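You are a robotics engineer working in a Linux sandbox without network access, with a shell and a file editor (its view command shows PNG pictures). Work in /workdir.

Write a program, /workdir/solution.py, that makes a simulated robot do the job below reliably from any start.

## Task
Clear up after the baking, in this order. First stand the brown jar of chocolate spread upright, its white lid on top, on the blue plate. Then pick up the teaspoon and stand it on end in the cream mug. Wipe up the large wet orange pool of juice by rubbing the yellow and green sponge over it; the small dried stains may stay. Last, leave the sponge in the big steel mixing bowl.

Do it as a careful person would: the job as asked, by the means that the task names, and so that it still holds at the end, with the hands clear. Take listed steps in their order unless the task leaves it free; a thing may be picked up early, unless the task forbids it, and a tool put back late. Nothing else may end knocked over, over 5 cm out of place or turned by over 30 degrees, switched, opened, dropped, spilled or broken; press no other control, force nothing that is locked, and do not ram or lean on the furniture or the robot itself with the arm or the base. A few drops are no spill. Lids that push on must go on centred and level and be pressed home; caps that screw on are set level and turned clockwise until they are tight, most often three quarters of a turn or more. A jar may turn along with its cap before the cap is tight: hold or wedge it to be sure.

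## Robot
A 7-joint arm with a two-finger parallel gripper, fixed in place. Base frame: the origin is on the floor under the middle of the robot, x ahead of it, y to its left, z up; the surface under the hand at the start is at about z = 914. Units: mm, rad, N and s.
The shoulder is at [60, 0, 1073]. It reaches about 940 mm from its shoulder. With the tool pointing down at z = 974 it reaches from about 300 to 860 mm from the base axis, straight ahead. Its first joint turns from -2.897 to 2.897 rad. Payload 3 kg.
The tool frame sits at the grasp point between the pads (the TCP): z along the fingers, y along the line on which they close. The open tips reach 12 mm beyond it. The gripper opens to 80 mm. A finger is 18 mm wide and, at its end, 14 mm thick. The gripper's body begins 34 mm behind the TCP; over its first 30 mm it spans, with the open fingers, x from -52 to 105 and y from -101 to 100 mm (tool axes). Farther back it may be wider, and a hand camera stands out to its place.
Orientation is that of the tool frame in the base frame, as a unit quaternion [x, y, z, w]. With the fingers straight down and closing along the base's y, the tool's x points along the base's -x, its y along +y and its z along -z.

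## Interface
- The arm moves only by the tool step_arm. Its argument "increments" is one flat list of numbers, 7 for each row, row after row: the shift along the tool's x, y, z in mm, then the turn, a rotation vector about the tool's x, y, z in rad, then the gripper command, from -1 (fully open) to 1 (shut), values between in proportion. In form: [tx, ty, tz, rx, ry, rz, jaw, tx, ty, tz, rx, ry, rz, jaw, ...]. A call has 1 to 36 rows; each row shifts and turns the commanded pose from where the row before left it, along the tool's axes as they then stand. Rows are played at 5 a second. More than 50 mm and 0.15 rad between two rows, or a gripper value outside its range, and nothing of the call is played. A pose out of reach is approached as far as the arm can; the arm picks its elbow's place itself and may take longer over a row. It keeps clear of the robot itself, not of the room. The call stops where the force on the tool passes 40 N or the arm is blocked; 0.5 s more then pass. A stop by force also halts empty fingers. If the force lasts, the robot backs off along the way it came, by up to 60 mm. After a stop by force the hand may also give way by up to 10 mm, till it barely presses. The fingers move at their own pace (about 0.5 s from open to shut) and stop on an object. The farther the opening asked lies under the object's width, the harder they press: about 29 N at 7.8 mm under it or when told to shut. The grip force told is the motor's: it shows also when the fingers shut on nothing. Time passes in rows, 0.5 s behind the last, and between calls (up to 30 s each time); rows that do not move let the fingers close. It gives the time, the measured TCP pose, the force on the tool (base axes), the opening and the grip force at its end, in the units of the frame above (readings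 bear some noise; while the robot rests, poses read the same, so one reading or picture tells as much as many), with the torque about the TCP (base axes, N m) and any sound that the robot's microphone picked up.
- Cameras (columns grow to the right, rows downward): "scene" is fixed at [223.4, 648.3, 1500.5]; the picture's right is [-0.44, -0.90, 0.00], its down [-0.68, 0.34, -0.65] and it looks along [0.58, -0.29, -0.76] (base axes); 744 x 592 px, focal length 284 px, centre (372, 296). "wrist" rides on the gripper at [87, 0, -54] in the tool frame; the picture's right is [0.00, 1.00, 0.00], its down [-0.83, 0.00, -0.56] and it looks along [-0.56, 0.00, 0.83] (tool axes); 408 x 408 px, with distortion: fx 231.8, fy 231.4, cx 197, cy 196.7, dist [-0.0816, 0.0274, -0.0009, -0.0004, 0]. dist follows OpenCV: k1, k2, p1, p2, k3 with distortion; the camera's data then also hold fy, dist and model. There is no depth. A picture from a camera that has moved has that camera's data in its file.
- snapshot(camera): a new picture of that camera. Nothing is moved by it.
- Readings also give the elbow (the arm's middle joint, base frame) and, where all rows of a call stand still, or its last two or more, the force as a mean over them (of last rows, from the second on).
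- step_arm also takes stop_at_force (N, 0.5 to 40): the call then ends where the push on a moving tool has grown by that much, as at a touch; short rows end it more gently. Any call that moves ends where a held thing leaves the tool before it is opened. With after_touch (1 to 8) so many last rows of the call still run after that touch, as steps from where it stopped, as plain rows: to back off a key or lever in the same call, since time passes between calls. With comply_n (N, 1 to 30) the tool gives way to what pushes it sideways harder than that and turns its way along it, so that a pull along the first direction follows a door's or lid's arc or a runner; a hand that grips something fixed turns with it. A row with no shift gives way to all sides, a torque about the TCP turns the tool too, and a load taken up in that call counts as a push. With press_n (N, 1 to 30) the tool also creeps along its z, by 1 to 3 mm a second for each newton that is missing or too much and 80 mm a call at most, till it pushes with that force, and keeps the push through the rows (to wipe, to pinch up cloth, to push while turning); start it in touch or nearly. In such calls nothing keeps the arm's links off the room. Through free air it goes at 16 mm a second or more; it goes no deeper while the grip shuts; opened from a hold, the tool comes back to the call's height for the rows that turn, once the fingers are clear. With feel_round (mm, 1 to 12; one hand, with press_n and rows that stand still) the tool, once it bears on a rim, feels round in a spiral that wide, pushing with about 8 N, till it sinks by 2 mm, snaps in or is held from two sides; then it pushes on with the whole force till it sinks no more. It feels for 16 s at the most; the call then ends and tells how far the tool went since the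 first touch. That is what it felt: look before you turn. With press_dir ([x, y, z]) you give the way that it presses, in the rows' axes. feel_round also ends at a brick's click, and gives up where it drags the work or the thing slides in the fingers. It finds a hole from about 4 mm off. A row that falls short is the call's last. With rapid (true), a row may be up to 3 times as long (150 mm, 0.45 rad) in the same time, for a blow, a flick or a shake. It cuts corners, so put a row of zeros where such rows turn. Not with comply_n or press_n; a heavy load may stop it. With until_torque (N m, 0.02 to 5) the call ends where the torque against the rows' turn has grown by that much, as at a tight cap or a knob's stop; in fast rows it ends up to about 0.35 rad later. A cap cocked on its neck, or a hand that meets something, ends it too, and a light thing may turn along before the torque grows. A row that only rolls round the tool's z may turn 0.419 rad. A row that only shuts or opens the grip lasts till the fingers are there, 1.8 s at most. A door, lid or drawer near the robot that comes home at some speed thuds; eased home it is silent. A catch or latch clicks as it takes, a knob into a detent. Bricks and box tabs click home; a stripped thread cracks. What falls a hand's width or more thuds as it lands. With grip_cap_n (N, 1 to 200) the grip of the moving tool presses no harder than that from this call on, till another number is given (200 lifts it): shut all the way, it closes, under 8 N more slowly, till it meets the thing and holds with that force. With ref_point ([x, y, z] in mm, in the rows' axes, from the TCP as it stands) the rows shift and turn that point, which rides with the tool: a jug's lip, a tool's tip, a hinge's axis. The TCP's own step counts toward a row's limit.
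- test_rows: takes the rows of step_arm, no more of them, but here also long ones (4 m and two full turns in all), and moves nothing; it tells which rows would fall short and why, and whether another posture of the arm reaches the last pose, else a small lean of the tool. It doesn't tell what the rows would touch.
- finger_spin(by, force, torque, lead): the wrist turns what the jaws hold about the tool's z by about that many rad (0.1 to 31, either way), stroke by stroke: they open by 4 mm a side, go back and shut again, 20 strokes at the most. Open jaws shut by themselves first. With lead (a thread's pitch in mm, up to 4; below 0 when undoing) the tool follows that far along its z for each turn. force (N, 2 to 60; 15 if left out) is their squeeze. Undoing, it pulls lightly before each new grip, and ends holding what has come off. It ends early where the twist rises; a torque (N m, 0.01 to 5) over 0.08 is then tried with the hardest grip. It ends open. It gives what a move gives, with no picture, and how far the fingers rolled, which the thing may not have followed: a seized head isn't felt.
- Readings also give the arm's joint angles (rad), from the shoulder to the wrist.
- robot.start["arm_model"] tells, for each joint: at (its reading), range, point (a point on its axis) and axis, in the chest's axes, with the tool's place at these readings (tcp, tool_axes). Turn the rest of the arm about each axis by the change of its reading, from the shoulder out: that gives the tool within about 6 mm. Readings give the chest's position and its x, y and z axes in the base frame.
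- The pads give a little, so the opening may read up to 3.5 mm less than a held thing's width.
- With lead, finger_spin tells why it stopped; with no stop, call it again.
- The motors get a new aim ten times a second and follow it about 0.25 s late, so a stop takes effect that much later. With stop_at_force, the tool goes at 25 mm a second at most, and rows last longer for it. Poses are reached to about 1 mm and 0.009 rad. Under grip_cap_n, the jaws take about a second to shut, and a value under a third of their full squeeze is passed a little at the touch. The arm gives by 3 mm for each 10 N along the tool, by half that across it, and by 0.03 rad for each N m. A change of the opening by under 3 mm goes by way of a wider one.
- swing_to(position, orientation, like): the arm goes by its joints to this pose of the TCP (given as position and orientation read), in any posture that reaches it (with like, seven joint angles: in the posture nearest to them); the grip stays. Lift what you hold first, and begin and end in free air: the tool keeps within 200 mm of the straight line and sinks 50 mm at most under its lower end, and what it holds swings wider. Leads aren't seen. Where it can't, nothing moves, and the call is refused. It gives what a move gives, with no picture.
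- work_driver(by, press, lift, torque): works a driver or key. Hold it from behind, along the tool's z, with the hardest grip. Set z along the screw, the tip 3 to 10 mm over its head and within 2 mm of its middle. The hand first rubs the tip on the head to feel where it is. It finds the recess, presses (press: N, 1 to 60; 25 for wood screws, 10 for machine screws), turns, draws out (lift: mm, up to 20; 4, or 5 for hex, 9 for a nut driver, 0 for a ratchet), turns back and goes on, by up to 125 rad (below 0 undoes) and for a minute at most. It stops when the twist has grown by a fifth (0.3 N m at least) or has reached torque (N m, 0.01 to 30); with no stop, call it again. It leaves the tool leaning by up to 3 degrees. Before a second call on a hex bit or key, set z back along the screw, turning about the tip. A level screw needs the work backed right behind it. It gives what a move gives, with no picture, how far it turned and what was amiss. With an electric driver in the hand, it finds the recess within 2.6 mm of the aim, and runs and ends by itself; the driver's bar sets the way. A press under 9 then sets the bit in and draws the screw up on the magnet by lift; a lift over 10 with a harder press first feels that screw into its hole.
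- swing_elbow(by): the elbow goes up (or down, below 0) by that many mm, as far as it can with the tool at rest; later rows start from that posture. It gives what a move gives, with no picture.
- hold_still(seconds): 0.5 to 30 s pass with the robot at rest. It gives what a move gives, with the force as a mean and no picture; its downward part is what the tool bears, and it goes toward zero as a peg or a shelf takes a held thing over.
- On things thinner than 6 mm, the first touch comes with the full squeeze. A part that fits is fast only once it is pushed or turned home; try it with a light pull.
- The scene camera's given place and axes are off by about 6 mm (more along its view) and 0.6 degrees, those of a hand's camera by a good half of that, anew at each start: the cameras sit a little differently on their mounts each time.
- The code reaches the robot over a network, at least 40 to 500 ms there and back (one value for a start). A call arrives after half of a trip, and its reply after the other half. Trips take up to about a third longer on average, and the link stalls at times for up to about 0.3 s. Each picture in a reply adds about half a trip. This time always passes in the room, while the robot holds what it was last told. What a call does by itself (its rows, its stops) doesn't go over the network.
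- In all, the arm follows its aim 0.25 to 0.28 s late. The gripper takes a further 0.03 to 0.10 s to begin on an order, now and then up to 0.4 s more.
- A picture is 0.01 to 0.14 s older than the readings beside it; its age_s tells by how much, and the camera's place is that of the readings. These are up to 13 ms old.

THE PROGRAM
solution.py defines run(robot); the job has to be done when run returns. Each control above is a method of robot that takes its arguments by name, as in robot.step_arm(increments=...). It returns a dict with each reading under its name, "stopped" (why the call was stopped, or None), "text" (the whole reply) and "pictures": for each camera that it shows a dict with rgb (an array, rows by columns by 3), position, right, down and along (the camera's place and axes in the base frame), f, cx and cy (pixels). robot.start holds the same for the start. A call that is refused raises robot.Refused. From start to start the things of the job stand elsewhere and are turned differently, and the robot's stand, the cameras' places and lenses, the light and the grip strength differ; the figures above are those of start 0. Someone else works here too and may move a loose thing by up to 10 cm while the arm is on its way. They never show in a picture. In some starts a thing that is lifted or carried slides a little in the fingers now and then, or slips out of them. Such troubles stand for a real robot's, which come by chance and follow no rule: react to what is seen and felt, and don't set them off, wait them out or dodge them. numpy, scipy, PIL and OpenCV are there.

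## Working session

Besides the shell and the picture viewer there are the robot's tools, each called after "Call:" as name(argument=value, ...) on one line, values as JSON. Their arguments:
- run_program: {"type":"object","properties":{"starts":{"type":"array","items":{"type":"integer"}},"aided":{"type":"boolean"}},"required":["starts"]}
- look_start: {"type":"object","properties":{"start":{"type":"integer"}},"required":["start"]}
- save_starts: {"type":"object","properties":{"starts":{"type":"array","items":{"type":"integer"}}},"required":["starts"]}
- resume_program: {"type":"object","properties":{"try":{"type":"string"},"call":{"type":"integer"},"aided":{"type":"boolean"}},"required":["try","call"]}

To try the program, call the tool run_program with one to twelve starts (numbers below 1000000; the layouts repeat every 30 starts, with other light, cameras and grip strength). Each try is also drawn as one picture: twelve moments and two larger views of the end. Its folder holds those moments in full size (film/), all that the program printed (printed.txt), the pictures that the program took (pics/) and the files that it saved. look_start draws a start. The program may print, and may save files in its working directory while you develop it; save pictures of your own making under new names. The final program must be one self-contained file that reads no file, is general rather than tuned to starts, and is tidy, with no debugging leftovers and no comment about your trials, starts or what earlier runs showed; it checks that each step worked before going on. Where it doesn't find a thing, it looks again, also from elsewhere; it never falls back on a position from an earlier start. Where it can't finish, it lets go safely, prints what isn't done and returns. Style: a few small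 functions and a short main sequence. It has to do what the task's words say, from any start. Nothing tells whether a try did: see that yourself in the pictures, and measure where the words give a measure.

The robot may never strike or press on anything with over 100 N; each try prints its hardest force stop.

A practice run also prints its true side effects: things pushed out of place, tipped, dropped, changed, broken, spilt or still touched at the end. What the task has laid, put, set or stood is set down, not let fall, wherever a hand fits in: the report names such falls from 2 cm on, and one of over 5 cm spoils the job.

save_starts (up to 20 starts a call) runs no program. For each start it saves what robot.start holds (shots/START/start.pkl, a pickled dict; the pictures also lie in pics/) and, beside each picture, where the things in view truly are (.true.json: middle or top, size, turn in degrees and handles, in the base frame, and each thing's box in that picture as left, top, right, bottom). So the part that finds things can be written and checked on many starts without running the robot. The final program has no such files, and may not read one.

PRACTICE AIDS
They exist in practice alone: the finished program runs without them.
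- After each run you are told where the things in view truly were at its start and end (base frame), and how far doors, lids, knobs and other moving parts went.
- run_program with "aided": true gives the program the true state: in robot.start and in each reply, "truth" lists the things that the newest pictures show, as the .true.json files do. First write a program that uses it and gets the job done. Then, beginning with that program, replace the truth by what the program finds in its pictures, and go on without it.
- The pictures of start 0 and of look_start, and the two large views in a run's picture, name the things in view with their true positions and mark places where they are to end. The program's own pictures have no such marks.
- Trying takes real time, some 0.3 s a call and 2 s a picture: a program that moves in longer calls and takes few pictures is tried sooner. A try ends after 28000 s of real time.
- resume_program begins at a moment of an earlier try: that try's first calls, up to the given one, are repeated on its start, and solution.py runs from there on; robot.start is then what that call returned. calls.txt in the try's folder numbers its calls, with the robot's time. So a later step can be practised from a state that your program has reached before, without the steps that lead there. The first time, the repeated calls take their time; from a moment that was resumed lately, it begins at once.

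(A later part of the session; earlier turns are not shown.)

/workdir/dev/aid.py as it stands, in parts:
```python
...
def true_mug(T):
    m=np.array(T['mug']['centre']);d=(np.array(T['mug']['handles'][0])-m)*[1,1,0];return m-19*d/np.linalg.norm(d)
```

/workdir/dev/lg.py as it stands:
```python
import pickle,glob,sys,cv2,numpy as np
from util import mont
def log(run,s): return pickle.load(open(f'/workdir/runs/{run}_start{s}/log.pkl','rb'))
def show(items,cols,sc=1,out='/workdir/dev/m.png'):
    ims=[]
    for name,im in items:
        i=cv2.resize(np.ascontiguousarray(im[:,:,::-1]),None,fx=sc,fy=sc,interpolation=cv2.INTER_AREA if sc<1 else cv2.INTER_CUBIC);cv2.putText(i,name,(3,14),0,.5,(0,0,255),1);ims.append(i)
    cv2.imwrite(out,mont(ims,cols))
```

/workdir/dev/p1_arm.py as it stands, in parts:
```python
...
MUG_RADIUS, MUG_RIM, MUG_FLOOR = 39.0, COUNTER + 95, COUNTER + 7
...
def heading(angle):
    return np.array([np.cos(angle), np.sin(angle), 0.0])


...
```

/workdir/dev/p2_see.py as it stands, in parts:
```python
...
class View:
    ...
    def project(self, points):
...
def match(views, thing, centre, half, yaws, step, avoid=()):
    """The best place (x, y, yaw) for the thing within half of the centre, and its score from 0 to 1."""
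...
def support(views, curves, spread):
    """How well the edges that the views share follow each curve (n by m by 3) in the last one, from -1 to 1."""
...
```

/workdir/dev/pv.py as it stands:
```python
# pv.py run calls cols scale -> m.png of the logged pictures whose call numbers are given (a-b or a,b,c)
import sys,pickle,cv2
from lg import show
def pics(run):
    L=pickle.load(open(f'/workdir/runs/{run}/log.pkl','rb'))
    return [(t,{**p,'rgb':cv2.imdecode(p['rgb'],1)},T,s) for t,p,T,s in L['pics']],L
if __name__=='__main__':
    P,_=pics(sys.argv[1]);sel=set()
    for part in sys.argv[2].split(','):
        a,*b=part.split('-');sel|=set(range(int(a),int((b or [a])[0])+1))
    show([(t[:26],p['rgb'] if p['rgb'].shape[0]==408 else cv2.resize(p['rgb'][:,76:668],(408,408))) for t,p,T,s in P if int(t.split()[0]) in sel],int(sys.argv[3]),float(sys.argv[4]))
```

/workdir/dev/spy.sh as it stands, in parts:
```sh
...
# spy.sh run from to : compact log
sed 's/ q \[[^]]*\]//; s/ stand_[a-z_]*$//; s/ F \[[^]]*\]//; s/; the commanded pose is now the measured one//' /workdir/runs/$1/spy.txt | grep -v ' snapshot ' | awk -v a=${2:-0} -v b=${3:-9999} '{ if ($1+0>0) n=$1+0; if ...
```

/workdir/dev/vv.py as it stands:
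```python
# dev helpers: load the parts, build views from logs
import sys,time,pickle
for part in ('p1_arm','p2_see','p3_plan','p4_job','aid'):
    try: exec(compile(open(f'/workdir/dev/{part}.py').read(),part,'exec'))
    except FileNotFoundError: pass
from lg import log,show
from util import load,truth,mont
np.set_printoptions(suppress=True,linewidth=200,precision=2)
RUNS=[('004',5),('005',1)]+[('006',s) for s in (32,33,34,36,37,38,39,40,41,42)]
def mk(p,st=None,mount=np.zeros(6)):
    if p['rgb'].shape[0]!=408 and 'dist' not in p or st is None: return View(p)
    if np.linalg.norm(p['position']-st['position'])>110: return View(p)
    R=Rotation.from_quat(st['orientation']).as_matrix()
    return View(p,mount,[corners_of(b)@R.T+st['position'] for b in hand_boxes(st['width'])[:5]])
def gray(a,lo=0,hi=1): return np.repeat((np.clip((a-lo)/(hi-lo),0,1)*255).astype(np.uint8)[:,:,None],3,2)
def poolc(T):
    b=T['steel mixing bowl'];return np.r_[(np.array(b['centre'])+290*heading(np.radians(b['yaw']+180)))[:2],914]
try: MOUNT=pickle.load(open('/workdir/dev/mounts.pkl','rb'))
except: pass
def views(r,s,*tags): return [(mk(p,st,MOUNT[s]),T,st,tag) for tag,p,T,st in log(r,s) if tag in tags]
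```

Call:
run_program(starts=[101,102,103,104,105,106,107,108], aided=true)

```text
start 101: the program ran to its end; ended at 569 s after 261 calls; force stops 0; side effects: stock peanut butter jar tipped; plate was pushed out of place; top sponge was laid on the spill, not wiped over it; picture: runs/009_start101/film.png
truly, at the start (base frame, mm): choc spread jar middle [488.0, 177.0, 973.0], turned -45.0 degrees; side plate middle [663.0, -63.0, 924.0], turned 81.0 degrees; teaspoon middle [307.0, 535.0, 921.0], turned -131.0 degrees; mug middle [676.0, 566.0, 961.0], turned 16.0 degrees; sponge middle [426.0, 393.0, 930.0]; steel mixing bowl middle [488.0, 177.0, 976.0], turned -45.0 degrees; lid middle [488.0, 177.0, 1021.0], turned -45.0 degrees
truly, at the end (base frame, mm): choc spread jar middle [660.0, 59.0, 957.0], turned 157.0 degrees; side plate middle [663.0, -59.0, 936.0], turned 80.0 degrees; teaspoon middle [663.0, 536.0, 987.0], turned 104.0 degrees; mug middle [676.0, 567.0, 961.0], turned 16.0 degrees; sponge middle [426.0, 393.0, 930.0]; steel mixing bowl middle [488.0, 177.0, 976.0], turned -45.0 degrees
truly, parts that move: coffee drawer slides from 0 (shut) to 380 (open) mm: 0 at the start, 0 to 0 on the way, 0 at the end; degreaser trigger turns from 0 (shut) to 22 (open) degrees: -0 at the start, -0 to -0 on the way, -0 at the end
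stand_spoon_in_mug: the spoon's handle is not seen over the mug
stand_spoon_in_mug: the spoon is not where it was
stand_spoon_in_mug: the spoon is not where it was
stand_spoon_in_mug: the spoon is not where it was
stand_spoon_in_mug: the spoon is not where it was
stand_spoon_in_mug: the spoon is not where it was
stand_spoon_in_mug: the spoon is not where it was
stand_spoon_in_mug: the spoon is not where it was
stand_spoon_in_mug: the spoon is not where it was
stand_spoon_in_mug: the spoon is not where it was
Not done: stand spoon in mug, wipe pool, leave sponge in bowl
t 568.8 calls 261

start 102: the program ran to its end; ended at 231 s after 142 calls; force stops 0; side effects: none; picture: runs/009_start102/film.png
truly, at the start (base frame, mm): choc spread jar middle [417.0, 177.0, 973.0], turned -45.0 degrees; side plate middle [611.0, -55.0, 924.0], turned 54.0 degrees; teaspoon middle [358.0, 398.0, 921.0], turned -99.0 degrees; mug middle [599.0, 600.0, 961.0], turned -112.0 degrees; sponge middle [251.0, 517.0, 930.0]; steel mixing bowl middle [417.0, 177.0, 976.0], turned -45.0 degrees; lid middle [417.0, 177.0, 1021.0], turned -45.0 degrees; side plate middle [615.0, 318.0, 924.0], turned -45.0 degrees
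truly, at the end (base frame, mm): choc spread jar middle [611.0, -55.0, 975.0], turned -78.0 degrees; side plate middle [611.0, -55.0, 924.0], turned 54.0 degrees; teaspoon middle [622.0, 633.0, 986.0], turned -126.0 degrees; mug middle [599.0, 600.0, 961.0], turned -112.0 degrees; sponge middle [416.0, 174.0, 934.0]; steel mixing bowl middle [417.0, 177.0, 976.0], turned -45.0 degrees; lid middle [611.0, -55.0, 1024.0], turned -78.0 degrees; side plate middle [615.0, 318.0, 924.0], turned -45.0 degrees
truly, parts that move: degreaser trigger turns from 0 (shut) to 22 (open) degrees: -0 at the start, -0 to -0 on the way, -0 at the end
stand_jar_on_plate: the arm stopped on its way (stopped in row 6: the held thing left the tool; the commanded pose is now the measured one)
All done.
t 231.1 calls 142

start 103: the program ran to its end; ended at 187 s after 109 calls; force stops 0; side effects: none; picture: runs/009_start103/film.png
truly, at the start (base frame, mm): choc spread jar middle [488.0, 177.0, 973.0], turned -45.0 degrees; side plate middle [629.0, -70.0, 924.0], turned 135.0 degrees; teaspoon middle [499.0, 470.0, 921.0], turned -68.0 degrees; mug middle [637.0, 501.0, 961.0], turned -131.0 degrees; sponge middle [459.0, 624.0, 930.0]; steel mixing bowl middle [488.0, 177.0, 976.0], turned -45.0 degrees; lid middle [488.0, 177.0, 1021.0], turned -45.0 degrees
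truly, at the end (base frame, mm): choc spread jar middle [630.0, -71.0, 975.0], turned -75.0 degrees; side plate middle [629.0, -70.0, 924.0], turned 135.0 degrees; teaspoon middle [672.0, 524.0, 986.0], turned -149.0 degrees; mug middle [637.0, 501.0, 961.0], turned -131.0 degrees; sponge middle [489.0, 177.0, 934.0]; steel mixing bowl middle [488.0, 177.0, 976.0], turned -45.0 degrees; lid middle [630.0, -71.0, 1024.0], turned -75.0 degrees; side plate middle [686.0, 318.0, 924.0], turned -45.0 degrees
truly, parts that move: degreaser trigger turns from 0 (shut) to 22 (open) degrees: -0 at the start, -0 to -0 on the way, -0 at the end
All done.
t 187.1 calls 109

start 104: the program ran to its end; ended at 248 s after 130 calls; force stops 0; side effects: none; picture: runs/009_start104/film.png
truly, at the start (base frame, mm): choc spread jar middle [470.0, -220.0, 973.0], turned -90.0 degrees; side plate middle [446.0, -556.0, 924.0], turned 179.0 degrees; teaspoon middle [583.0, 0.0, 921.0], turned -102.0 degrees; mug middle [856.0, -36.0, 961.0], turned 20.0 degrees; sponge middle [693.0, 97.0, 930.0]; steel mixing bowl middle [470.0, -220.0, 976.0], turned -90.0 degrees; lid middle [470.0, -220.0, 1021.0], turned -90.0 degrees
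truly, at the end (base frame, mm): choc spread jar middle [448.0, -556.0, 975.0], turned -117.0 degrees; side plate middle [446.0, -556.0, 924.0], turned 179.0 degrees; teaspoon middle [864.0, -44.0, 987.0], turned 178.0 degrees; mug middle [856.0, -36.0, 961.0], turned 20.0 degrees; sponge middle [471.0, -218.0, 934.0]; steel mixing bowl middle [470.0, -220.0, 976.0], turned -90.0 degrees; side plate middle [710.0, -260.0, 924.0], turned -90.0 degrees; lid middle [448.0, -556.0, 1024.0], turned -117.0 degrees
truly, parts that move: degreaser trigger turns from 0 (shut) to 22 (open) degrees: -0 at the start, -0 to -0 on the way, -0 at the end
All done.
t 247.3 calls 130

start 105: the program ran to its end; ended at 263 s after 139 calls; force stops 1, the hardest at 40 N; side effects: none; picture: runs/009_start105/film.png
truly, at the start (base frame, mm): choc spread jar middle [523.0, 212.0, 973.0], turned -45.0 degrees; side plate middle [701.0, -59.0, 924.0], turned 33.0 degrees; teaspoon middle [537.0, 438.0, 921.0], turned -50.0 degrees; mug middle [635.0, 587.0, 961.0], turned 25.0 degrees; sponge middle [460.0, 576.0, 930.0]; steel mixing bowl middle [523.0, 212.0, 976.0], turned -45.0 degrees; lid middle [523.0, 212.0, 1021.0], turned -45.0 degrees
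truly, at the end (base frame, mm): choc spread jar middle [701.0, -58.0, 975.0], turned -75.0 degrees; side plate middle [701.0, -59.0, 924.0], turned 33.0 degrees; teaspoon middle [638.0, 594.0, 986.0], turned -136.0 degrees; mug middle [635.0, 587.0, 961.0], turned 25.0 degrees; sponge middle [525.0, 212.0, 934.0]; steel mixing bowl middle [523.0, 212.0, 976.0], turned -45.0 degrees; lid middle [701.0, -58.0, 1024.0], turned -75.0 degrees; side plate middle [721.0, 354.0, 924.0], turned -45.0 degrees
truly, parts that move: coffee drawer slides from 0 (shut) to 380 (open) mm: 0 at the start, 0 to 0 on the way, 0 at the end; degreaser trigger turns from 0 (shut) to 22 (open) degrees: -0 at the start, -0 to -0 on the way, -0 at the end
All done.
t 263.0 calls 139

start 106: the program ran to its end; ended at 277 s after 134 calls; force stops 0; side effects: none; picture: runs/009_start106/film.png
truly, at the start (base frame, mm): choc spread jar middle [417.0, 318.0, 973.0], turned -45.0 degrees; side plate middle [637.0, 16.0, 924.0], turned -45.0 degrees; teaspoon middle [321.0, 559.0, 921.0], turned 152.0 degrees; mug middle [595.0, 721.0, 961.0], turned 66.0 degrees; sponge middle [320.0, 706.0, 930.0]; steel mixing bowl middle [417.0, 318.0, 976.0], turned -45.0 degrees; lid middle [417.0, 318.0, 1021.0], turned -45.0 degrees
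truly, at the end (base frame, mm): choc spread jar middle [637.0, 13.0, 975.0], turned -85.0 degrees; side plate middle [637.0, 16.0, 924.0], turned -45.0 degrees; teaspoon middle [605.0, 723.0, 987.0], turned -125.0 degrees; mug middle [595.0, 721.0, 961.0], turned 66.0 degrees; sponge middle [419.0, 319.0, 934.0]; steel mixing bowl middle [417.0, 318.0, 976.0], turned -45.0 degrees; side plate middle [615.0, 460.0, 924.0], turned -45.0 degrees; lid middle [637.0, 13.0, 1024.0], turned -85.0 degrees
truly, parts that move: coffee drawer slides from 0 (shut) to 380 (open) mm: 0 at the start, 0 to 0 on the way, 0 at the end
All done.
t 276.1 calls 134

start 107: the program ran to its end; ended at 209 s after 117 calls; force stops 0; side effects: none; picture: runs/009_start107/film.png
truly, at the start (base frame, mm): choc spread jar middle [470.0, -220.0, 973.0], turned -90.0 degrees; side plate middle [468.0, -533.0, 924.0], turned 15.0 degrees; teaspoon middle [582.0, 0.0, 921.0], turned -94.0 degrees; mug middle [829.0, 83.0, 961.0], turned -175.0 degrees; sponge middle [675.0, 126.0, 930.0]; steel mixing bowl middle [470.0, -220.0, 976.0], turned -90.0 degrees; can lid middle [680.0, 340.0, 1024.0], turned -90.0 degrees; coffee pod middle [615.0, 255.0, 936.0], turned -90.0 degrees; lid middle [470.0, -220.0, 1021.0], turned -90.0 degrees; coffee pod middle [690.0, 255.0, 936.0], turned -50.0 degrees
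truly, at the end (base frame, mm): choc spread jar middle [469.0, -533.0, 975.0], turned -114.0 degrees; side plate middle [468.0, -533.0, 924.0], turned 15.0 degrees; teaspoon middle [870.0, 89.0, 986.0], turned -167.0 degrees; mug middle [829.0, 83.0, 961.0], turned -175.0 degrees; sponge middle [471.0, -220.0, 934.0]; steel mixing bowl middle [470.0, -220.0, 976.0], turned -90.0 degrees; lid middle [469.0, -533.0, 1024.0], turned -114.0 degrees; side plate middle [710.0, -260.0, 924.0], turned -90.0 degrees
truly, parts that move: coffee drawer slides from 0 (shut) to 380 (open) mm: 0 at the start, 0 to 0 on the way, 0 at the end; degreaser trigger turns from 0 (shut) to 22 (open) degrees: -0 at the start, -0 to -0 on the way, -0 at the end; utensil drawer slides from 0 (shut) to 380 (open) mm: 0 at the start, 0 to 0 on the way, 0 at the end
All done.
t 208.7 calls 117

start 108: the program ran to its end; ended at 270 s after 141 calls; force stops 0; side effects: none; picture: runs/009_start108/film.png
truly, at the start (base frame, mm): choc spread jar middle [453.0, 212.0, 973.0], turned -45.0 degrees; side plate middle [669.0, -45.0, 924.0], turned -158.0 degrees; teaspoon middle [450.0, 489.0, 921.0], turned -151.0 degrees; mug middle [534.0, 644.0, 961.0], turned -17.0 degrees; sponge middle [312.0, 544.0, 930.0]; steel mixing bowl middle [453.0, 212.0, 976.0], turned -45.0 degrees; lid middle [453.0, 212.0, 1021.0], turned -45.0 degrees
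truly, at the end (base frame, mm): choc spread jar middle [669.0, -45.0, 975.0], turned -78.0 degrees; side plate middle [669.0, -45.0, 924.0], turned -158.0 degrees; teaspoon middle [532.0, 667.0, 986.0], turned -125.0 degrees; mug middle [534.0, 644.0, 961.0], turned -17.0 degrees; sponge middle [454.0, 214.0, 934.0]; steel mixing bowl middle [453.0, 212.0, 976.0], turned -45.0 degrees; side plate middle [651.0, 354.0, 924.0], turned -45.0 degrees; lid middle [669.0, -45.0, 1024.0], turned -78.0 degrees
truly, parts that move: coffee drawer slides from 0 (shut) to 380 (open) mm: 0 at the start, 0 to 0 on the way, 0 at the end; degreaser trigger turns from 0 (shut) to 22 (open) degrees: -0 at the start, -0 to -0 on the way, -0 at the end
All done.
t 270.0 calls 141
```

```bash
cd /workdir; grep -n "handle_score" runs/009_start101/spy.txt; awk '/handle_score/{f=1} f' runs/009_start101/spy.txt | grep -v ' snapshot ' | sed 's/ q \[[^]]*\]//; s/ stand_[a-z_]*$//' | cut -c1-150 | head -42; grep -B4 -A3 -i "passed\|40 N\|stopped in" runs/009_start105/spy.txt | cut -c1-260
```

```text
139:   # handle_score score 0.17
   # handle_score score 0.17
   # TROUBLE the spoon's handle is not seen over the mug
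101 step_ 159.6 [473, 523, 1214] F [0.1, 0.3, -0.2] w 29.6 0.1 @ grip let_go
102 step_ 161.0 [543, 451, 1214] F [-0.4, 0.6, -0.4] w 29.6 0.1 @ move travel find
   # locate mug n=1 [661.84 562.32   0.  ] score 0.64 err 4
104 step_ 163.3 [356, 494, 1214] F [-0.5, -0.3, -0.1] w 29.6 0.1 @ move travel find grip_spoon
   # locate spoon n=1 [400.71 463.79   2.5 ] score 0.39 err 272
   # locate spoon n=1 [593.5  72.    0.8] score 0.55 err 469
107 step_ 171.8 [592, 72, 1214] F [-0.3, 0.2, -1.0] w 29.6 0.0 @ move travel find grip_spoon
   # locate spoon n=1 [721.  -56.5   2.8] score 0.45 err 595
   # locate spoon n=1 [ 67.5  277.5    0.04] score 0.54 err 649
110 step_ 181.3 [70, 349, 1215] F [0.6, 0.3, -0.7] w 29.6 0.1 @ move travel find grip_spoon
   # locate spoon n=1 [ 20.5  407.5    2.34] score 0.47 err 655
112 step_ 185.9 [480, -1, 1215] F [-0.2, -0.3, 1.1] w 29.6 0.1 @ move travel guesses find grip_spoon
   # locate spoon n=1 [ 605.5  -149.      5.63] score 0.59 err 687
114 step_ 192.2 [606, -148, 1213] F [-1.0, 0.5, 0.0] w 29.6 0.1 @ move travel find grip_spoon
   # locate spoon n=1 [ 586.5 -131.     2.3] score 0.57 err 671
   # locate sponge n=1 [425.  395.5   0. ] score 0.00 err 3
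   # grips_to_stand 6 [ 614.48 -162.32  929.93    2.3     0.55]
116 step_ 194.8 [606, -148, 1214] F [-0.1, 0.6, 0.3] w 35.9 0.0 @ grip reach_for grip_spoon
117 step_ 198.6 [614, -162, 1040] F [0.0, 0.3, 0.5] w 35.9 0.1 @ move travel reach_for grip_spoon
   # locate spoon n=1 [ 609.   -152.      5.67] score 0.49 err 690
   # TROUBLE the spoon is not where it was
119 step_ 200.2 [614, -162, 1040] F [-0.7, 0.0, -0.7] w 35.9 0.1 @ grip let_go
120 step_ 206.0 [544, 450, 1214] F [0.2, 0.4, 0.3] w 35.9 0.0 @ move travel find
   # locate mug n=1 [661.84 562.32   0.  ] score 0.65 err 4
122 step_ 210.6 [586, -131, 1214] F [-0.7, 0.6, 0.0] w 35.9 0.0 @ move travel find grip_spoon
   # locate spoon n=1 [ 571.5 -112.5    5.5] score 0.45 err 655
   # locate spoon n=1 [ 711.  -569.5    5.1] score 0.60 err 1107
125 step_ 218.0 [556, -435, 1213] F [0.3, 0.6, 0.3] w 35.9 0.0 @ move travel find grip_spoon
   # locate spoon n=1 [ 568.   -497.      0.83] score 0.36 err 1037
   # locate spoon n=1 [ 69.   277.5    0.04] score 0.55 err 648
128 step_ 224.6 [383, -282, 1224] F [0.0, 0.5, 0.0] w 35.9 0.1 @ move travel find grip_spoon
129 swing 227.8 [71, 350, 1224] F [-0.3, 0.2, -0.8] w 35.9 0.0 @ swing travel find grip_spoon
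130 step_ 229.0 [72, 349, 1214] F [0.2, -0.1, 0.6] w 35.9 0.0 @ move travel find grip_spoon
   # locate spoon n=1 [ 22.5  406.5    2.37] score 0.48 err 653
132 step_ 230.8 [22, 407, 1214] F [0.1, 0.5, 0.3] w 35.9 0.0 @ move travel find grip_spoon
   # locate spoon n=1 [-40.   470.5    5.34] score 0.53 err 706
134 step_ 236.0 [480, 1, 1216] F [-0.1, 0.1, -0.3] w 35.9 0.0 @ move travel guesses find grip_spoon
   # locate spoon n=1 [ 594.5  -133.5     5.53] score 0.48 err 673
136 step_ 242.0 [595, -133, 1214] F [-0.2, 0.4, 0.2] w 35.9 0.0 @ move travel find grip_spoon
   # locate spoon n=1 [ 565.5 -114.5    5.6] score 0.46 err 658
   # free_place [360.02 500.51 927.     5.7   -0.  ]
60 step_ 103.8 [361, 500, 958] F [-0.4, 0.1, 0.6] w 8.1 43.1 q [0.9, 0.2, 0.1, 2.1, -0.0, 0.8, -1.5] @ move travel shift_spoon stand_spoon_in_mug
61 step_ 105.5 [359, 500, 933] F [0.1, 0.3, 0.1] w 8.1 42.8 q [0.9, 0.3, 0.1, 2.1, -0.1, 0.8, -1.5] @ feel shift_spoon stand_spoon_in_mug
62 step_ 107.6 [359, 501, 926] F [-1.0, 0.2, 0.1] w 8.1 42.3 q [0.9, 0.3, 0.1, 2.1, -0.0, 0.8, -1.5] TOUCH @ feel shift_spoon stand_spoon_in_mug
63 step_ 108.6 [359, 500, 926] F [0.5, 0.1, 0.8] w 17.0 0.0 q [0.9, 0.3, 0.1, 2.1, -0.0, 0.8, -1.5] stops so far: 1, the hardest at 40 N stopped in row 1: the force on the tool passed its limit at 40 N (the readings are from after the stop); the c @ grip shift
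64 step_ 109.9 [359, 500, 926] F [-0.6, 0.0, 0.2] w 36.3 0.0 q [0.9, 0.3, 0.1, 2.1, -0.0, 0.8, -1.5] stops so far: 1, the hardest at 40 N @ grip shift_spoon stand_spoon_in_mug
65 step_ 111.0 [358, 500, 1005] F [0.1, -0.1, -1.6] w 36.3 0.0 q [0.9, 0.2, 0.2, 2.0, -0.0, 0.9, -1.5] stops so far: 1, the hardest at 40 N @ move shift_spoon stand_spoon_in_mug
66 step_ 113.8 [280, 369, 1225] F [-0.5, 0.5, -0.3] w 36.3 0.0 q [0.9, -0.4, 0.1, 2.1, 0.0, 1.5, -1.6] stops so far: 1, the hardest at 40 N @ move travel find grip_spoon stand_spoon_in_mug
67 swing 116.8 [309, 351, 1224] F [-0.5, -0.1, -0.5] w 36.3 0.0 q [0.9, -0.4, 0.0, 2.1, 0.0, 1.4, -0.0] stops so far: 1, the hardest at 40 N @ swing travel find grip_spoon stand_spoon_in_mug
68 step_ 118.7 [396, 475, 1215] F [0.3, -0.4, -0.2] w 36.3 0.1 q [0.9, -0.0, 0.1, 1.8, 0.0, 1.2, 0.0] stops so far: 1, the hardest at 40 N @ move travel find grip_spoon stand_spoon_in_mug
69 snapshot wrist  @ look find grip_spoon stand_spoon_in_mug
   # locate spoon n=1 [404.42 473.4    5.73] score 0.77 err 4
   # locate sponge n=1 [461.   574.     0.74] score 0.91 err 2
   # grips_to_stand 6 [368.68 495.47 929.93   5.73   0.55]
70 step_ 121.5 [397, 476, 1214] F [0.2, -0.9, -0.1] w 36.3 0.1 q [0.9, -0.0, 0.1, 1.8, 0.0, 1.2, 0.0] stops so far: 1, the hardest at 40 N @ grip reach_for grip_spoon stand_spoon_in_mug
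71 step_ 123.4 [309, 351, 1222] F [0.1, -1.7, 0.2] w 36.3 0.1 q [0.9, -0.4, 0.0, 2.1, 0.0, 1.4, -0.0] stops so far: 1, the hardest at 40 N @ move travel reach_for grip_spoon stand_spoon_in_mug
72 swing 126.5 [288, 365, 1224] F [-0.4, 0.2, -0.3] w 36.3 0.2 q [1.0, -0.4, 0.0, 2.1, 0.0, 1.4, -1.6] stops so far: 1, the hardest at 40 N @ swing travel reach_for grip_spoon stand_spoon_in_mug
73 step_ 129.0 [368, 498, 1040] F [0.4, 0.4, 1.1] w 36.3 0.1 q [1.0, 0.2, 0.2, 1.9, -0.6, 1.2, -1.1] stops so far: 1, the hardest at 40 N @ move travel reach_for grip_spoon stand_spoon_in_mug
74 snapshot wrist  @ look reach_for grip_spoon stand_spoon_in_mug
   # locate spoon n=1 [404.42 474.9    5.73] score 0.64 err 5
75 step_ 131.8 [369, 496, 1010] F [0.2, -0.3, 0.0] w 36.3 0.0 q [1.0, 0.2, 0.2, 2.0, -0.7, 1.1, -1.1] stops so far: 1, the hardest at 40 N @ feel reach_for grip_spoon stand_spoon_in_mug
76 step_ 133.7 [369, 496, 980] F [-0.3, 0.1, -0.1] w 36.3 0.1 q [1.0, 0.3, 0.2, 2.0, -0.7, 1.1, -1.0] stops so far: 1, the hardest at 40 N @ feel reach_for grip_spoon stand_spoon_in_mug
77 step_ 135.5 [370, 496, 954] F [0.2, -0.7, -0.7] w 36.3 0.0 q [1.0, 0.3, 0.2, 2.0, -0.7, 1.1, -1.0] stops so far: 1, the hardest at 40 N @ feel reach_for grip_spoon stand_spoon_in_mug
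78 snapshot wrist  @ look reach_for grip_spoon stand_spoon_in_mug
   # match spoon off [3.  1.5] score 0.43
79 step_ 137.6 [369, 496, 935] F [0.5, -0.5, -0.3] w 36.3 0.1 q [1.0, 0.3, 0.2, 2.0, -0.7, 1.0, -1.0] stops so far: 1, the hardest at 40 N @ feel grip_spoon stand_spoon_in_mug
80 step_ 139.3 [368, 497, 929] F [-0.1, -0.5, -0.2] w 36.3 0.1 q [1.0, 0.4, 0.2, 2.0, -0.7, 1.0, -1.0] stops so far: 1, the hardest at 40 N TOUCH @ feel grip_spoon stand_spoon_in_mug
81 step_ 140.9 [369, 497, 929] F [0.6, -0.3, -0.4] w 7.0 42.9 q [1.0, 0.4, 0.2, 2.0, -0.7, 1.0, -1.0] stops so far: 1, the hardest at 40 N @ grip grip_spoon stand_spoon_in_mug
82 step_ 143.0 [368, 497, 1039] F [0.2, -0.6, 0.1] w 7.0 42.8 q [1.0, 0.2, 0.2, 1.9, -0.6, 1.2, -1.1] stops so far: 1, the hardest at 40 N @ move back_out grip_spoon stand_spoon_in_mug
83 step_ 145.5 [286, 367, 1225] F [0.3, -0.3, -0.7] w 7.0 43.2 q [0.9, -0.4, 0.1, 2.1, 0.0, 1.4, -1.6] stops so far: 1, the hardest at 40 N @ move travel find lower_spoon stand_spoon_in_mug
84 swing 148.6 [309, 351, 1224] F [0.2, 0.4, 0.2] w 7.0 42.6 q [0.9, -0.4, 0.0, 2.1, 0.0, 1.4, -0.0] stops so far: 1, the hardest at 40 N @ swing travel find lower_spoon stand_spoon_in_mug
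85 step_ 151.1 [448, 543, 1212] F [-0.7, -0.3, 0.1] w 7.0 43.0 q [0.9, 0.1, 0.1, 1.7, -0.0, 0.9, 0.0] stops so far: 1, the hardest at 40 N @ move travel find lower_spoon stand_spoon_in_mug
86 snapshot wrist  @ look find lower_spoon stand_spoon_in_mug
   # locate mug n=1 [622.39 579.23   0.  ] score 0.67 err 5
   # fit_held_spoon side 0 tip [83.15 -0.   67.01] was [90.81 -0.   66.16] true [85.15 -1.28 66.58] score 0.80
   # spoon_stands merit 8.3 [ 615.83  572.47 1027.38    3.94   -0.98]
87 step_ 153.6 [595, 551, 1171] F [0.2, -0.6, 0.2] w 7.0 42.9 q [0.8, 0.3, 0.0, 1.8, -0.0, 0.0, 0.0] stops so far: 1, the hardest at 40 N @ move lower_spoon stand_spoon_in_mug
88 snapshot wrist  @ look lower_spoon stand_spoon_in_mug
89 step_ 155.0 [616, 572, 1141] F [-0.2, -0.6, 0.5] w 7.0 42.9 q [0.8, 0.4, 0.0, 1.7, -0.0, 0.0, 0.0] stops so far: 1, the hardest at 40 N @ move lower_spoon stand_spoon_in_mug
90 snapshot wrist  @ look lower_spoon stand_spoon_in_mug
   # fit_held_spoon side 0 tip [80.73  0.52 71.6 ] was [83.15 -0.   67.01] true [86.14  3.15 64.78] score 0.71
91 step_ 158.7 [616, 572, 1085] F [0.5, -0.9, -1.0] w 7.0 43.1 q [0.8, 0.5, 0.0, 1.7, -0.0, -0.1, 0.0] stops so far: 1, the hardest at 40 N @ feel lower_spoon stand_spoon_in_mug
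92 snapshot wrist  @ look lower_spoon stand_spoon_in_mug
   # match mug off [0.  4.5] score 0.59
93 step_ 164.1 [616, 572, 1028] F [0.7, -0.8, 0.6] w 7.0 43.5 q [0.8, 0.6, 0.0, 1.8, -0.0, -0.2, 0.0] stops so far: 1, the hardest at 40 N TOUCH @ feel lower_spoon stand_spoon_in_mug
94 step_ 165.4 [616, 572, 1028] F [0.0, 0.2, 0.1] w 29.7 0.0 q [0.8, 0.6, 0.0, 1.8, -0.0, -0.2, 0.0] stops so far: 1, the hardest at 40 N @ grip stand_spoon_in_mug
95 step_ 167.3 [576, 531, 1068] F [0.4, 0.7, -0.6] w 29.7 0.1 q [0.8, 0.4, -0.0, 2.0, 0.0, -0.2, 0.0] stops so far: 1, the hardest at 40 N @ move stand_spoon_in_mug
96 snapshot wrist  @ look stand_spoon_in_mug
97 step_ 168.7 [574, 532, 1129] F [-0.3, -0.3, 0.2] w 29.7 0.2 q [0.8, 0.3, -0.0, 2.0, 0.0, -0.1, -0.0] stops so far: 1, the hardest at 40 N @ move stand_spoon_in_mug
98 step_ 172.1 [520, 475, 1214] F [0.5, 0.4, 0.3] w 29.7 0.1 q [0.7, 0.1, 0.1, 1.7, -0.0, 0.9, 0.0] stops so far: 1, the hardest at 40 N @ move travel find stand_spoon_in_mug
99 snapshot wrist  @ look find stand_spoon_in_mug
   # locate mug n=1 [621.39 579.23   0.  ] score 0.64 err 4
100 step_ 174.1 [446, 544, 1214] F [-0.1, -0.3, 0.7] w 29.7 0.0 q [0.8, 0.1, 0.2, 1.7, -0.0, 0.9, 0.0] stops so far: 1, the hardest at 40 N @ move travel find stand_spoon_in_mug
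101 snapshot wrist  @ look find stand_spoon_in_mug
   # locate mug n=1 [622.89 579.23   0.  ] score 0.64 err 5
   # handle_score score 0.61
102 step_ 176.5 [300, 419, 1214] F [-0.2, -0.5, 0.1] w 29.7 0.1 q [0.8, -0.3, 0.2, 2.0, 0.0, 1.4, -0.0] stops so far: 1, the hardest at 40 N @ move travel find wipe_pool
103 snapshot wrist  @ look find wipe_pool
   # locate pool n=1 [299.39 420.23   0.  ] score 0.76 
   # wet_spots area 7700
104 step_ 178.9 [438, 540, 1212] F [-0.5, -0.2, 0.3] w 29.7 0.1 q [0.8, 0.1, 0.2, 1.7, -0.0, 0.9, 0.0] stops so far: 1, the hardest at 40 N @ move travel find hold_sponge wipe_pool
105 snapshot wrist  @ look find hold_sponge wipe_pool
   # locate sponge n=1 [461.   575.5    0.74] score 0.92 err 1
   # sponge_grips 21 [461.   575.5  936.     7.02   0.  ]
106 step_ 180.8 [438, 541, 1214] F [-0.5, -0.2, 0.2] w 80.2 0.1 q [0.8, 0.1, 0.2, 1.7, -0.0, 0.9, 0.0] stops so far: 1, the hardest at 40 N @ grip reach_for hold_sponge wipe_pool
107 step_ 182.9 [307, 352, 1225] F [0.0, 1.1, 0.5] w 80.2 0.0 q [0.8, -0.4, 0.1, 2.1, 0.1, 1.4, -0.1] stops so far: 1, the hardest at 40 N @ move travel reach_for hold_sponge wipe_pool
108 swing 187.7 [306, 353, 1224] F [0.6, -0.2, 0.2] w 80.2 0.0 q [1.0, -0.4, -0.0, 2.1, -0.0, 1.4, -2.9] stops so far: 1, the hardest at 40 N @ swing travel reach_for hold_sponge wipe_pool
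109 step_ 191.3 [461, 575, 1037] F [-0.1, -0.3, -0.3] w 80.2 0.0 q [0.9, 0.5, 0.0, 1.4, -0.0, 1.2, -2.9] stops so far: 1, the hardest at 40 N @ move travel reach_for hold_sponge wipe_pool
110 snapshot wrist  @ look reach_for hold_sponge wipe_pool
   # locate sponge n=1 [461.   575.5    0.76] score 0.93 err 1
111 step_ 193.5 [462, 576, 1017] F [-0.3, 0.4, 0.7] w 80.2 0.1 q [0.9, 0.5, 0.0, 1.5, -0.0, 1.1, -2.9] stops so far: 1, the hardest at 40 N @ feel reach_for hold_sponge wipe_pool
112 step_ 195.4 [461, 575, 987] F [0.4, -0.1, -0.7] w 80.2 0.1 q [0.9, 0.5, 0.0, 1.5, -0.0, 1.1, -2.9] stops so far: 1, the hardest at 40 N @ feel reach_for hold_sponge wipe_pool
113 step_ 197.2 [461, 576, 960] F [0.4, -0.4, 0.3] w 80.2 0.0 q [1.0, 0.6, 0.0, 1.5, -0.0, 1.0, -2.9] stops so far: 1, the hardest at 40 N @ feel reach_for hold_sponge wipe_pool
114 snapshot wrist  @ look reach_for hold_sponge wipe_pool
   # match sponge off [0. 0.] score 0.88
115 step_ 199.2 [460, 576, 936] F [0.0, -0.2, 0.1] w 80.2 0.0 q [1.0, 0.6, 0.0, 1.6, -0.0, 1.0, -2.9] stops so far: 1, the hardest at 40 N @ feel hold_sponge wipe_pool
116 step_ 201.2 [461, 576, 937] F [-0.2, 1.0, 0.6] w 37.1 7.8 q [1.0, 0.6, 0.0, 1.5, -0.0, 1.0, -2.9] stops so far: 1, the hardest at 40 N stopped in row 3: the held thing left the tool; the commanded pose is now the measured one @ grip hold_sponge wipe_pool
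117 step_ 202.6 [461, 576, 937] F [-0.2, -0.2, -0.2] w 37.1 7.7 q [1.0, 0.6, 0.0, 1.5, -0.0, 1.0, -2.9] stops so far: 1, the hardest at 40 N @ grip hold_sponge wipe_pool
118 step_ 204.5 [460, 575, 1046] F [-0.4, 0.0, 0.6] w 37.1 8.0 q [0.9, 0.5, 0.0, 1.4, -0.0, 1.2, -2.9] stops so far: 1, the hardest at 40 N @ move back_out hold_sponge wipe_pool
119 step_ 208.2 [306, 350, 1223] F [0.8, 0.5, -0.4] w 37.1 7.9 q [0.9, -0.4, 0.0, 2.1, 0.0, 1.4, -2.9] stops so far: 1, the hardest at 40 N @ move travel rub wipe_pool
120 swing 212.0 [311, 349, 1224] F [1.2, 0.1, -0.4] w 37.1 7.8 q [1.0, -0.4, -0.0, 2.1, -0.0, 1.4, -0.8] stops so far: 1, the hardest at 40 N @ swing travel rub wipe_pool
121 step_ 214.3 [319, 359, 965] F [0.2, -0.5, -0.3] w 37.1 7.8 q [0.9, -0.1, 0.0, 2.5, 0.0, 0.7, -0.8] stops so far: 1, the hardest at 40 N @ move travel rub wipe_pool
122 step_ 217.4 [318, 360, 935] F [0.3, 0.4, 2.4] w 37.1 8.2 q [0.9, -0.1, 0.0, 2.6, 0.0, 0.7, -0.8] stops so far: 1, the hardest at 40 N TOUCH @ feel rub wipe_pool
123 step_ 224.2 [248, 403, 932] F [1.1, 1.8, 6.7] w 37.1 8.4 q [1.0, -0.1, 0.1, 2.6, 0.0, 0.6, -0.7] stops so far: 1, the hardest at 40 N @ rub wipe_pool
124 step_ 225.5 [249, 401, 990] F [0.0, 0.6, -0.6] w 37.1 7.4 q [1.0, -0.2, 0.1, 2.5, 0.0, 0.8, -0.7] stops so far: 1, the hardest at 40 N @ move rub wipe_pool
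125 step_ 229.7 [364, 417, 963] F [0.0, -0.6, -0.6] w 37.1 8.3 q [0.9, 0.1, 0.1, 2.3, -0.0, 0.8, -0.8] stops so far: 1, the hardest at 40 N @ move travel rub wipe_pool
126 step_ 232.7 [361, 417, 935] F [0.2, -0.1, 0.8] w 37.1 8.3 q [0.9, 0.1, 0.1, 2.3, -0.0, 0.7, -0.8] stops so far: 1, the hardest at 40 N TOUCH @ feel rub wipe_pool
127 step_ 240.3 [329, 362, 931] F [-1.6, 0.9, 5.2] w 37.1 7.7 q [0.8, -0.1, 0.1, 2.5, 0.0, 0.6, -0.9] stops so far: 1, the hardest at 40 N @ rub wipe_pool
128 step_ 241.6 [329, 361, 991] F [0.2, -0.6, 0.0] w 37.1 8.4 q [0.8, -0.2, 0.1, 2.5, 0.0, 0.8, -0.9] stops so far: 1, the hardest at 40 N @ move rub wipe_pool
129 step_ 244.9 [303, 417, 1213] F [0.2, 0.1, -0.5] w 37.1 7.8 q [0.7, -0.3, 0.3, 2.0, 0.1, 1.4, -0.1] stops so far: 1, the hardest at 40 N @ move travel wipe_pool
130 snapshot wrist  @ look wipe_pool
131 step_ 248.0 [529, 214, 1214] F [0.2, -0.3, -0.2] w 37.1 8.2 q [0.4, -0.2, -0.0, 1.9, -0.0, 1.4, 0.0] stops so far: 1, the hardest at 40 N @ move travel find leave_sponge_in_bowl
132 snapshot wrist  @ look find leave_sponge_in_bowl
   # locate bowl n=1 [524.  212.5   0. ] score 0.47 err 1
133 step_ 249.5 [522, 214, 1147] F [0.8, -0.3, 0.5] w 37.1 8.0 q [0.4, -0.2, 0.0, 2.1, -0.0, 1.2, 0.0] stops so far: 1, the hardest at 40 N @ move leave_sponge_in_bowl
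134 snapshot wrist  @ look leave_sponge_in_bowl
   # match bowl off [0. 0.] score 0.44
135 step_ 251.2 [525, 213, 1058] F [-1.0, 0.6, 0.6] w 37.1 8.4 q [0.4, -0.1, 0.0, 2.2, -0.0, 1.0, 0.0] stops so far: 1, the hardest at 40 N @ move leave_sponge_in_bowl
136 step_ 258.4 [525, 212, 938] F [0.0, 0.1, 2.1] w 37.1 8.6 q [0.4, 0.1, 0.0, 2.3, -0.0, 0.7, 0.0] stops so far: 1, the hardest at 40 N TOUCH @ feel leave_sponge_in_bowl
137 step_ 259.7 [524, 212, 937] F [0.4, 0.1, -0.8] w 79.5 0.1 q [0.4, 0.1, 0.0, 2.3, -0.0, 0.7, 0.0] stops so far: 1, the hardest at 40 N @ grip leave_sponge_in_bowl
138 step_ 263.0 [523, 212, 1214] F [0.2, -0.8, -0.5] w 79.5 0.1 q [0.4, -0.2, 0.0, 1.9, 0.0, 1.4, -0.0] stops so far: 1, the hardest at 40 N @ move leave_sponge_in_bowl
139 snapshot wrist  @ look leave_sponge_in_bowl
   # locate sponge n=1 [526.5  211.     0.43] score 0.87 err 2
```

```bash
cd /workdir; cat > dev/st.py <<'E'
# st.py RUNPREFIX : score statistics
import sys,glob,re,collections,numpy as np
S=collections.defaultdict(list)
for f in sorted(sum([glob.glob(f'/workdir/runs/{p}*/spy.txt') for p in sys.argv[1:]],[])):
    s=f.split('start')[1].split('/')[0];who=''
    for l in open(f):
        if ' snapshot ' in l: w=l.split('@')[1].split();who=('scene' if 'scene' in l else '/'.join([x for x in w if x!='look'][:2]))
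        m=re.match(r'\s+# (locate|match) (\w+) .*score ([\d.]+) ?(?:err (\d+))?',l)
        if m: S[(m[2],who,m[1],'BAD' if m[4] and int(m[4])>25 else '')].append((float(m[3]),int(m[4] or 0),s))
for k in sorted(S):
    v=S[k];a=np.array([x[0] for x in v]);print(*k,len(v),'min %.2f(%s) med %.2f max %.2f(%s)'%(a.min(),v[a.argmin()][2],np.median(a),a.max(),v[a.argmax()][2]),'errmax',max(x[1] for x in v))
E
python3 dev/st.py 009; grep -h "fit_held\|handle_score" runs/009*/spy.txt | cut -c5-150
```

```text
bowl find/grip_jar locate  9 min 0.56(102) med 0.60 max 0.65(107) errmax 11
bowl find/leave_sponge_in_bowl locate  7 min 0.44(104) med 0.46 max 0.49(103) errmax 2
bowl leave_sponge_in_bowl match  7 min 0.41(108) med 0.43 max 0.44(103) errmax 0
jar find/grip_jar locate  10 min 0.57(104) med 0.94 max 0.95(102) errmax 11
jar scene locate  7 min 0.57(107) med 0.80 max 0.86(105) errmax 19
jar scene locate BAD 1 min 0.42(104) med 0.42 max 0.42(104) errmax 166
jar stand_jar_on_plate locate  8 min 0.64(102) med 0.67 max 0.71(107) errmax 2
mug find/lower_spoon locate  8 min 0.56(107) med 0.66 max 0.71(101) errmax 5
mug find/stand_spoon_in_mug locate  33 min 0.50(102) med 0.64 max 0.73(104) errmax 5
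mug lower_spoon/stand_spoon_in_mug match  8 min 0.32(103) med 0.56 max 0.59(105) errmax 0
mug survey/stand_spoon_in_mug locate  8 min 0.35(107) med 0.51 max 0.58(104) errmax 7
plate find/stand_jar_on_plate locate  9 min 0.68(104) med 0.78 max 0.96(102) errmax 6
plate scene locate  7 min 0.35(107) med 0.90 max 0.96(104) errmax 23
plate scene locate BAD 1 min 0.88(106) med 0.88 max 0.88(106) errmax 27
plate stand_jar_on_plate locate  24 min 0.59(102) med 0.61 max 0.72(107) errmax 4
pool find/wipe_pool locate  7 min 0.74(104) med 0.76 max 0.78(102) errmax 0
pool survey/stand_spoon_in_mug locate  8 min 0.65(104) med 0.70 max 0.77(106) errmax 0
sponge find/grip_spoon locate  22 min 0.00(101) med 0.60 max 0.94(106) errmax 5
sponge find/grip_spoon locate BAD 1 min 0.22(108) med 0.22 max 0.22(108) errmax 33
sponge find/hold_sponge locate  7 min 0.90(102) med 0.92 max 0.93(103) errmax 3
sponge find/survey locate  8 min 0.90(108) med 0.92 max 0.93(101) errmax 3
sponge leave_sponge_in_bowl locate  7 min 0.83(104) med 0.86 max 0.88(106) errmax 4
sponge reach_for/hold_sponge locate  7 min 0.92(108) med 0.93 max 0.94(106) errmax 1
sponge reach_for/hold_sponge match  7 min 0.87(108) med 0.89 max 0.91(106) errmax 0
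sponge scene locate  8 min 0.86(104) med 0.92 max 0.92(101) errmax 17
spoon find/grip_spoon locate  14 min 0.55(101) med 0.73 max 0.77(105) errmax 6
spoon find/grip_spoon locate BAD 22 min 0.36(101) med 0.49 max 0.57(101) errmax 1526
spoon guesses/find locate BAD 6 min 0.43(101) med 0.47 max 0.59(101) errmax 1306
spoon reach_for/grip_spoon locate  14 min 0.49(101) med 0.71 max 0.75(106) errmax 7
spoon reach_for/grip_spoon locate BAD 9 min 0.18(101) med 0.20 max 0.49(101) errmax 1531
spoon reach_for/grip_spoon match  14 min 0.39(105) med 0.49 max 0.70(104) errmax 0
spoon scene locate BAD 4 min 0.54(101) med 0.55 max 0.60(101) errmax 1107
spoon survey/stand_spoon_in_mug locate  8 min 0.54(103) med 0.65 max 0.71(102) errmax 6
 fit_held_spoon side 1 tip [98.81 12.   63.12] was [99.83 -0.   51.5 ] true [97.46 13.5  53.49] score 0.67
 fit_held_spoon side -1 tip [ 96.66 -17.1   35.19] was [99.83 -0.   51.5 ] true [97.46 13.5  53.49] score 0.20
 fit_held_spoon side 1 tip [97.36 11.44 63.  ] was [98.81 12.   63.12] true [95.9  12.58 56.66] score 0.70
 fit_held_spoon side -1 tip [ 76.54 -13.65  86.92] was [98.81 12.   63.12] true [95.9  12.58 56.66] score 0.19
 handle_score score 0.17
 fit_held_spoon side 0 tip [90.46  1.64 67.97] was [90.81 -0.   66.16] true [92.14 -2.09 65.14] score 0.72
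 fit_held_spoon side 0 tip [89.29  1.09 69.81] was [90.46  1.64 67.97] true [90.84 -2.29 62.79] score 0.73
 handle_score score 0.68
 fit_held_spoon side 0 tip [92.43  0.   55.03] was [99.83 -0.   51.5 ] true [93.51  1.28 54.07] score 0.66
 fit_held_spoon side 0 tip [90.68  0.   57.08] was [92.43  0.   55.03] true [93.78 -3.76 52.83] score 0.65
 handle_score score 0.31
 fit_held_spoon side 0 tip [91.33  0.55 67.86] was [90.81 -0.   66.16] true [92.25  0.15 64.67] score 0.70
 fit_held_spoon side 0 tip [90.04  1.11 72.29] was [91.33  0.55 67.86] true [92.59  0.5  67.26] score 0.69
 handle_score score 0.76
 fit_held_spoon side 0 tip [83.15 -0.   67.01] was [90.81 -0.   66.16] true [85.15 -1.28 66.58] score 0.80
 fit_held_spoon side 0 tip [80.73  0.52 71.6 ] was [83.15 -0.   67.01] true [86.14  3.15 64.78] score 0.71
 handle_score score 0.61
 fit_held_spoon side 0 tip [78.35 -1.04 75.64] was [79.88  0.   79.02] true [78.63 -2.26 74.81] score 0.71
 fit_held_spoon side 0 tip [76.18 -0.52 77.2 ] was [78.35 -1.04 75.64] true [77.88 -0.32 75.5 ] score 0.69
 handle_score score 0.76
 fit_held_spoon side 0 tip [90.05  1.   48.92] was [92.46 -0.   48.38] true [92.1  -2.02 46.76] score 0.69
 fit_held_spoon side 0 tip [90.26  1.52 51.76] was [90.05  1.   48.92] true [92.79  0.05 47.09] score 0.72
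 handle_score score 0.41
 fit_held_spoon side 0 tip [93.73 -0.52 52.18] was [99.83  0.   51.5 ] true [95.82  3.17 48.61] score 0.69
 fit_held_spoon side 0 tip [93.25  0.   54.84] was [93.73 -0.52 52.18] true [97.85  0.71 44.81] score 0.64
 handle_score score 0.25
```

```bash
cd /workdir/dev; cat > t16.py <<'E'
from vv import *
from pv import pics
out=[]
for s in range(101,109):
    P,L=pics(f'009_start{s}')
    i=[k for k,x in enumerate(P) if x[0].split()[1:]==['look','stand_spoon_in_mug']][0]
    j=[k for k,x in enumerate(P) if x[0].split()[1:]==['look','find','stand_spoon_in_mug']][0]
    for k in (i,i+1,i+2,j):
        t,p,T,st=P[k];v=mk(p,st,L['mount']);m=np.r_[true_mug(T)[:2],1000]
        c=v.project(m);h=int(80*232/np.linalg.norm(m-v.position))
        out.append((f'{s} {t[:3]}',cv2.resize(cv2.getRectSubPix(p['rgb'],(2*h,2*h),tuple(map(float,c))),(170,170),interpolation=cv2.INTER_CUBIC)))
show(out,8,1)
E
python3 t16.py
```

```text
(no output)
```

View /workdir/dev/m.png

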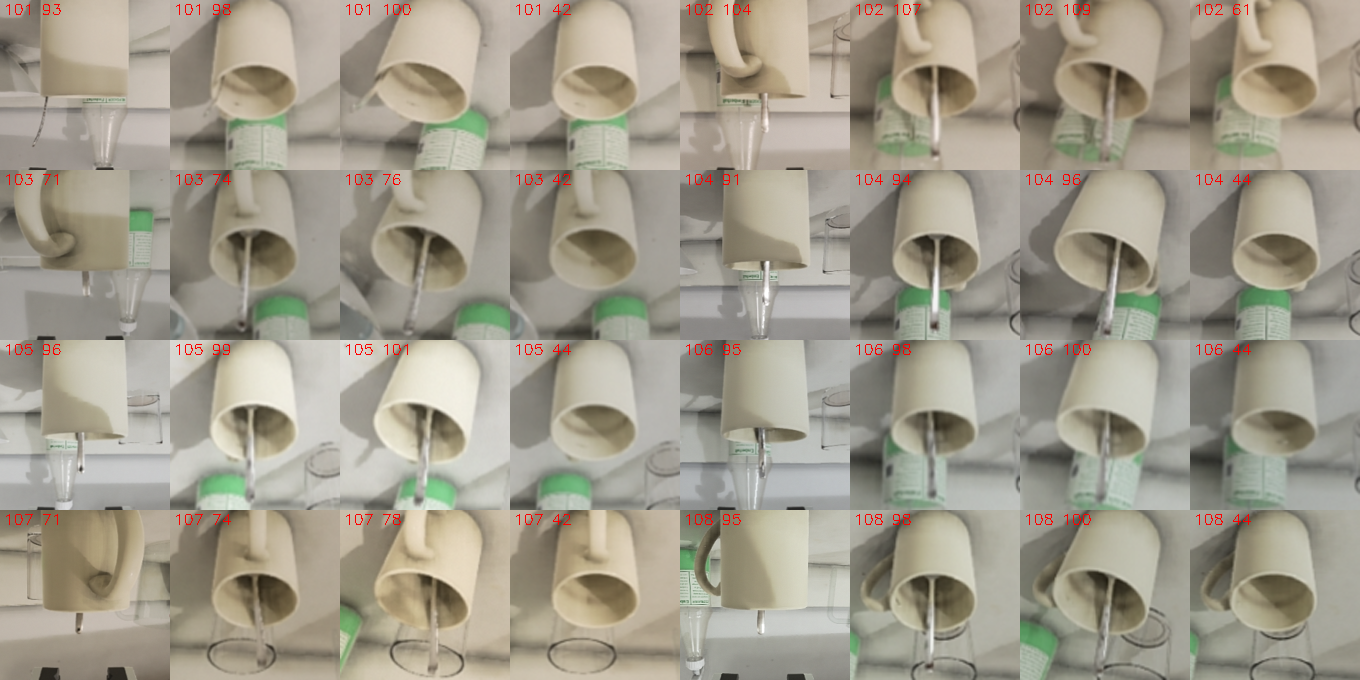

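```bash
cd /workdir/dev; cat > t17.py <<'E'
from vv import *
from pv import pics
def handles(mug):
    C=[]
    for angle, foot, side in product(np.arange(0, 2 * np.pi, 0.06), (-24, -12, 0, 12),(-14,0,14)):
        start = np.r_[mug[:2], MUG_FLOOR] + foot * heading(angle)+side*heading(angle+np.pi/2)
        along = np.r_[mug[:2], MUG_RIM] + 32 * heading(angle) - start
        C.append(start + np.linspace(85, 135, 20)[:, None] * along / np.linalg.norm(along))
    return np.array(C)
for s in range(101,109):
    P,L=pics(f'009_start{s}')
    i=[k for k,x in enumerate(P) if x[0].split()[1:]==['look','stand_spoon_in_mug']][0]
    j=[k for k,x in enumerate(P) if x[0].split()[1:]==['look','find','stand_spoon_in_mug']][0]
    l=[k for k,x in enumerate(P) if x[0].split()[1:4]==['look','find','lower_spoon']][0]
    V=lambda k:mk(P[k][1],P[k][3],L['mount'])
    C=handles(L['places']['mug']);r=[]
    for sp in(1.0,1.6):
        a0,a1,a2,b1,b2=[support([V(k)],C,sp) for k in(i,i+1,i+2,j,l)]
        r+=[((a1+a2)/2).max(),((b1+b2)/2).max(),((a0+a1+a2)/3).max(),((a1-b1.clip(0)+a2-b2.clip(0))/2).max(),(a1-b1.clip(0)).max(),(b1-b2.clip(0)).max(),9]
    print(s,np.array(r))
E
python3 t17.py
```

```text
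101 [0.41 0.09 0.42 0.41 0.31 0.34 9.   0.33 0.04 0.35 0.33 0.24 0.22 9.  ]
102 [0.79 0.11 0.73 0.79 0.81 0.35 9.   0.74 0.1  0.68 0.74 0.75 0.26 9.  ]
103 [0.69 0.16 0.57 0.69 0.77 0.25 9.   0.67 0.16 0.52 0.67 0.73 0.24 9.  ]
104 [0.83 0.2  0.76 0.83 0.83 0.35 9.   0.81 0.15 0.72 0.81 0.78 0.25 9.  ]
105 [0.71 0.02 0.64 0.71 0.78 0.3  9.   0.7  0.04 0.6  0.7  0.74 0.25 9.  ]
106 [0.73 0.22 0.71 0.73 0.74 0.42 9.   0.7  0.18 0.64 0.7  0.7  0.3  9.  ]
107 [0.56 0.13 0.46 0.56 0.6  0.22 9.   0.5  0.12 0.4  0.5  0.55 0.18 9.  ]
108 [0.71 0.07 0.53 0.71 0.75 0.32 9.   0.67 0.08 0.5  0.67 0.69 0.26 9.  ]
```

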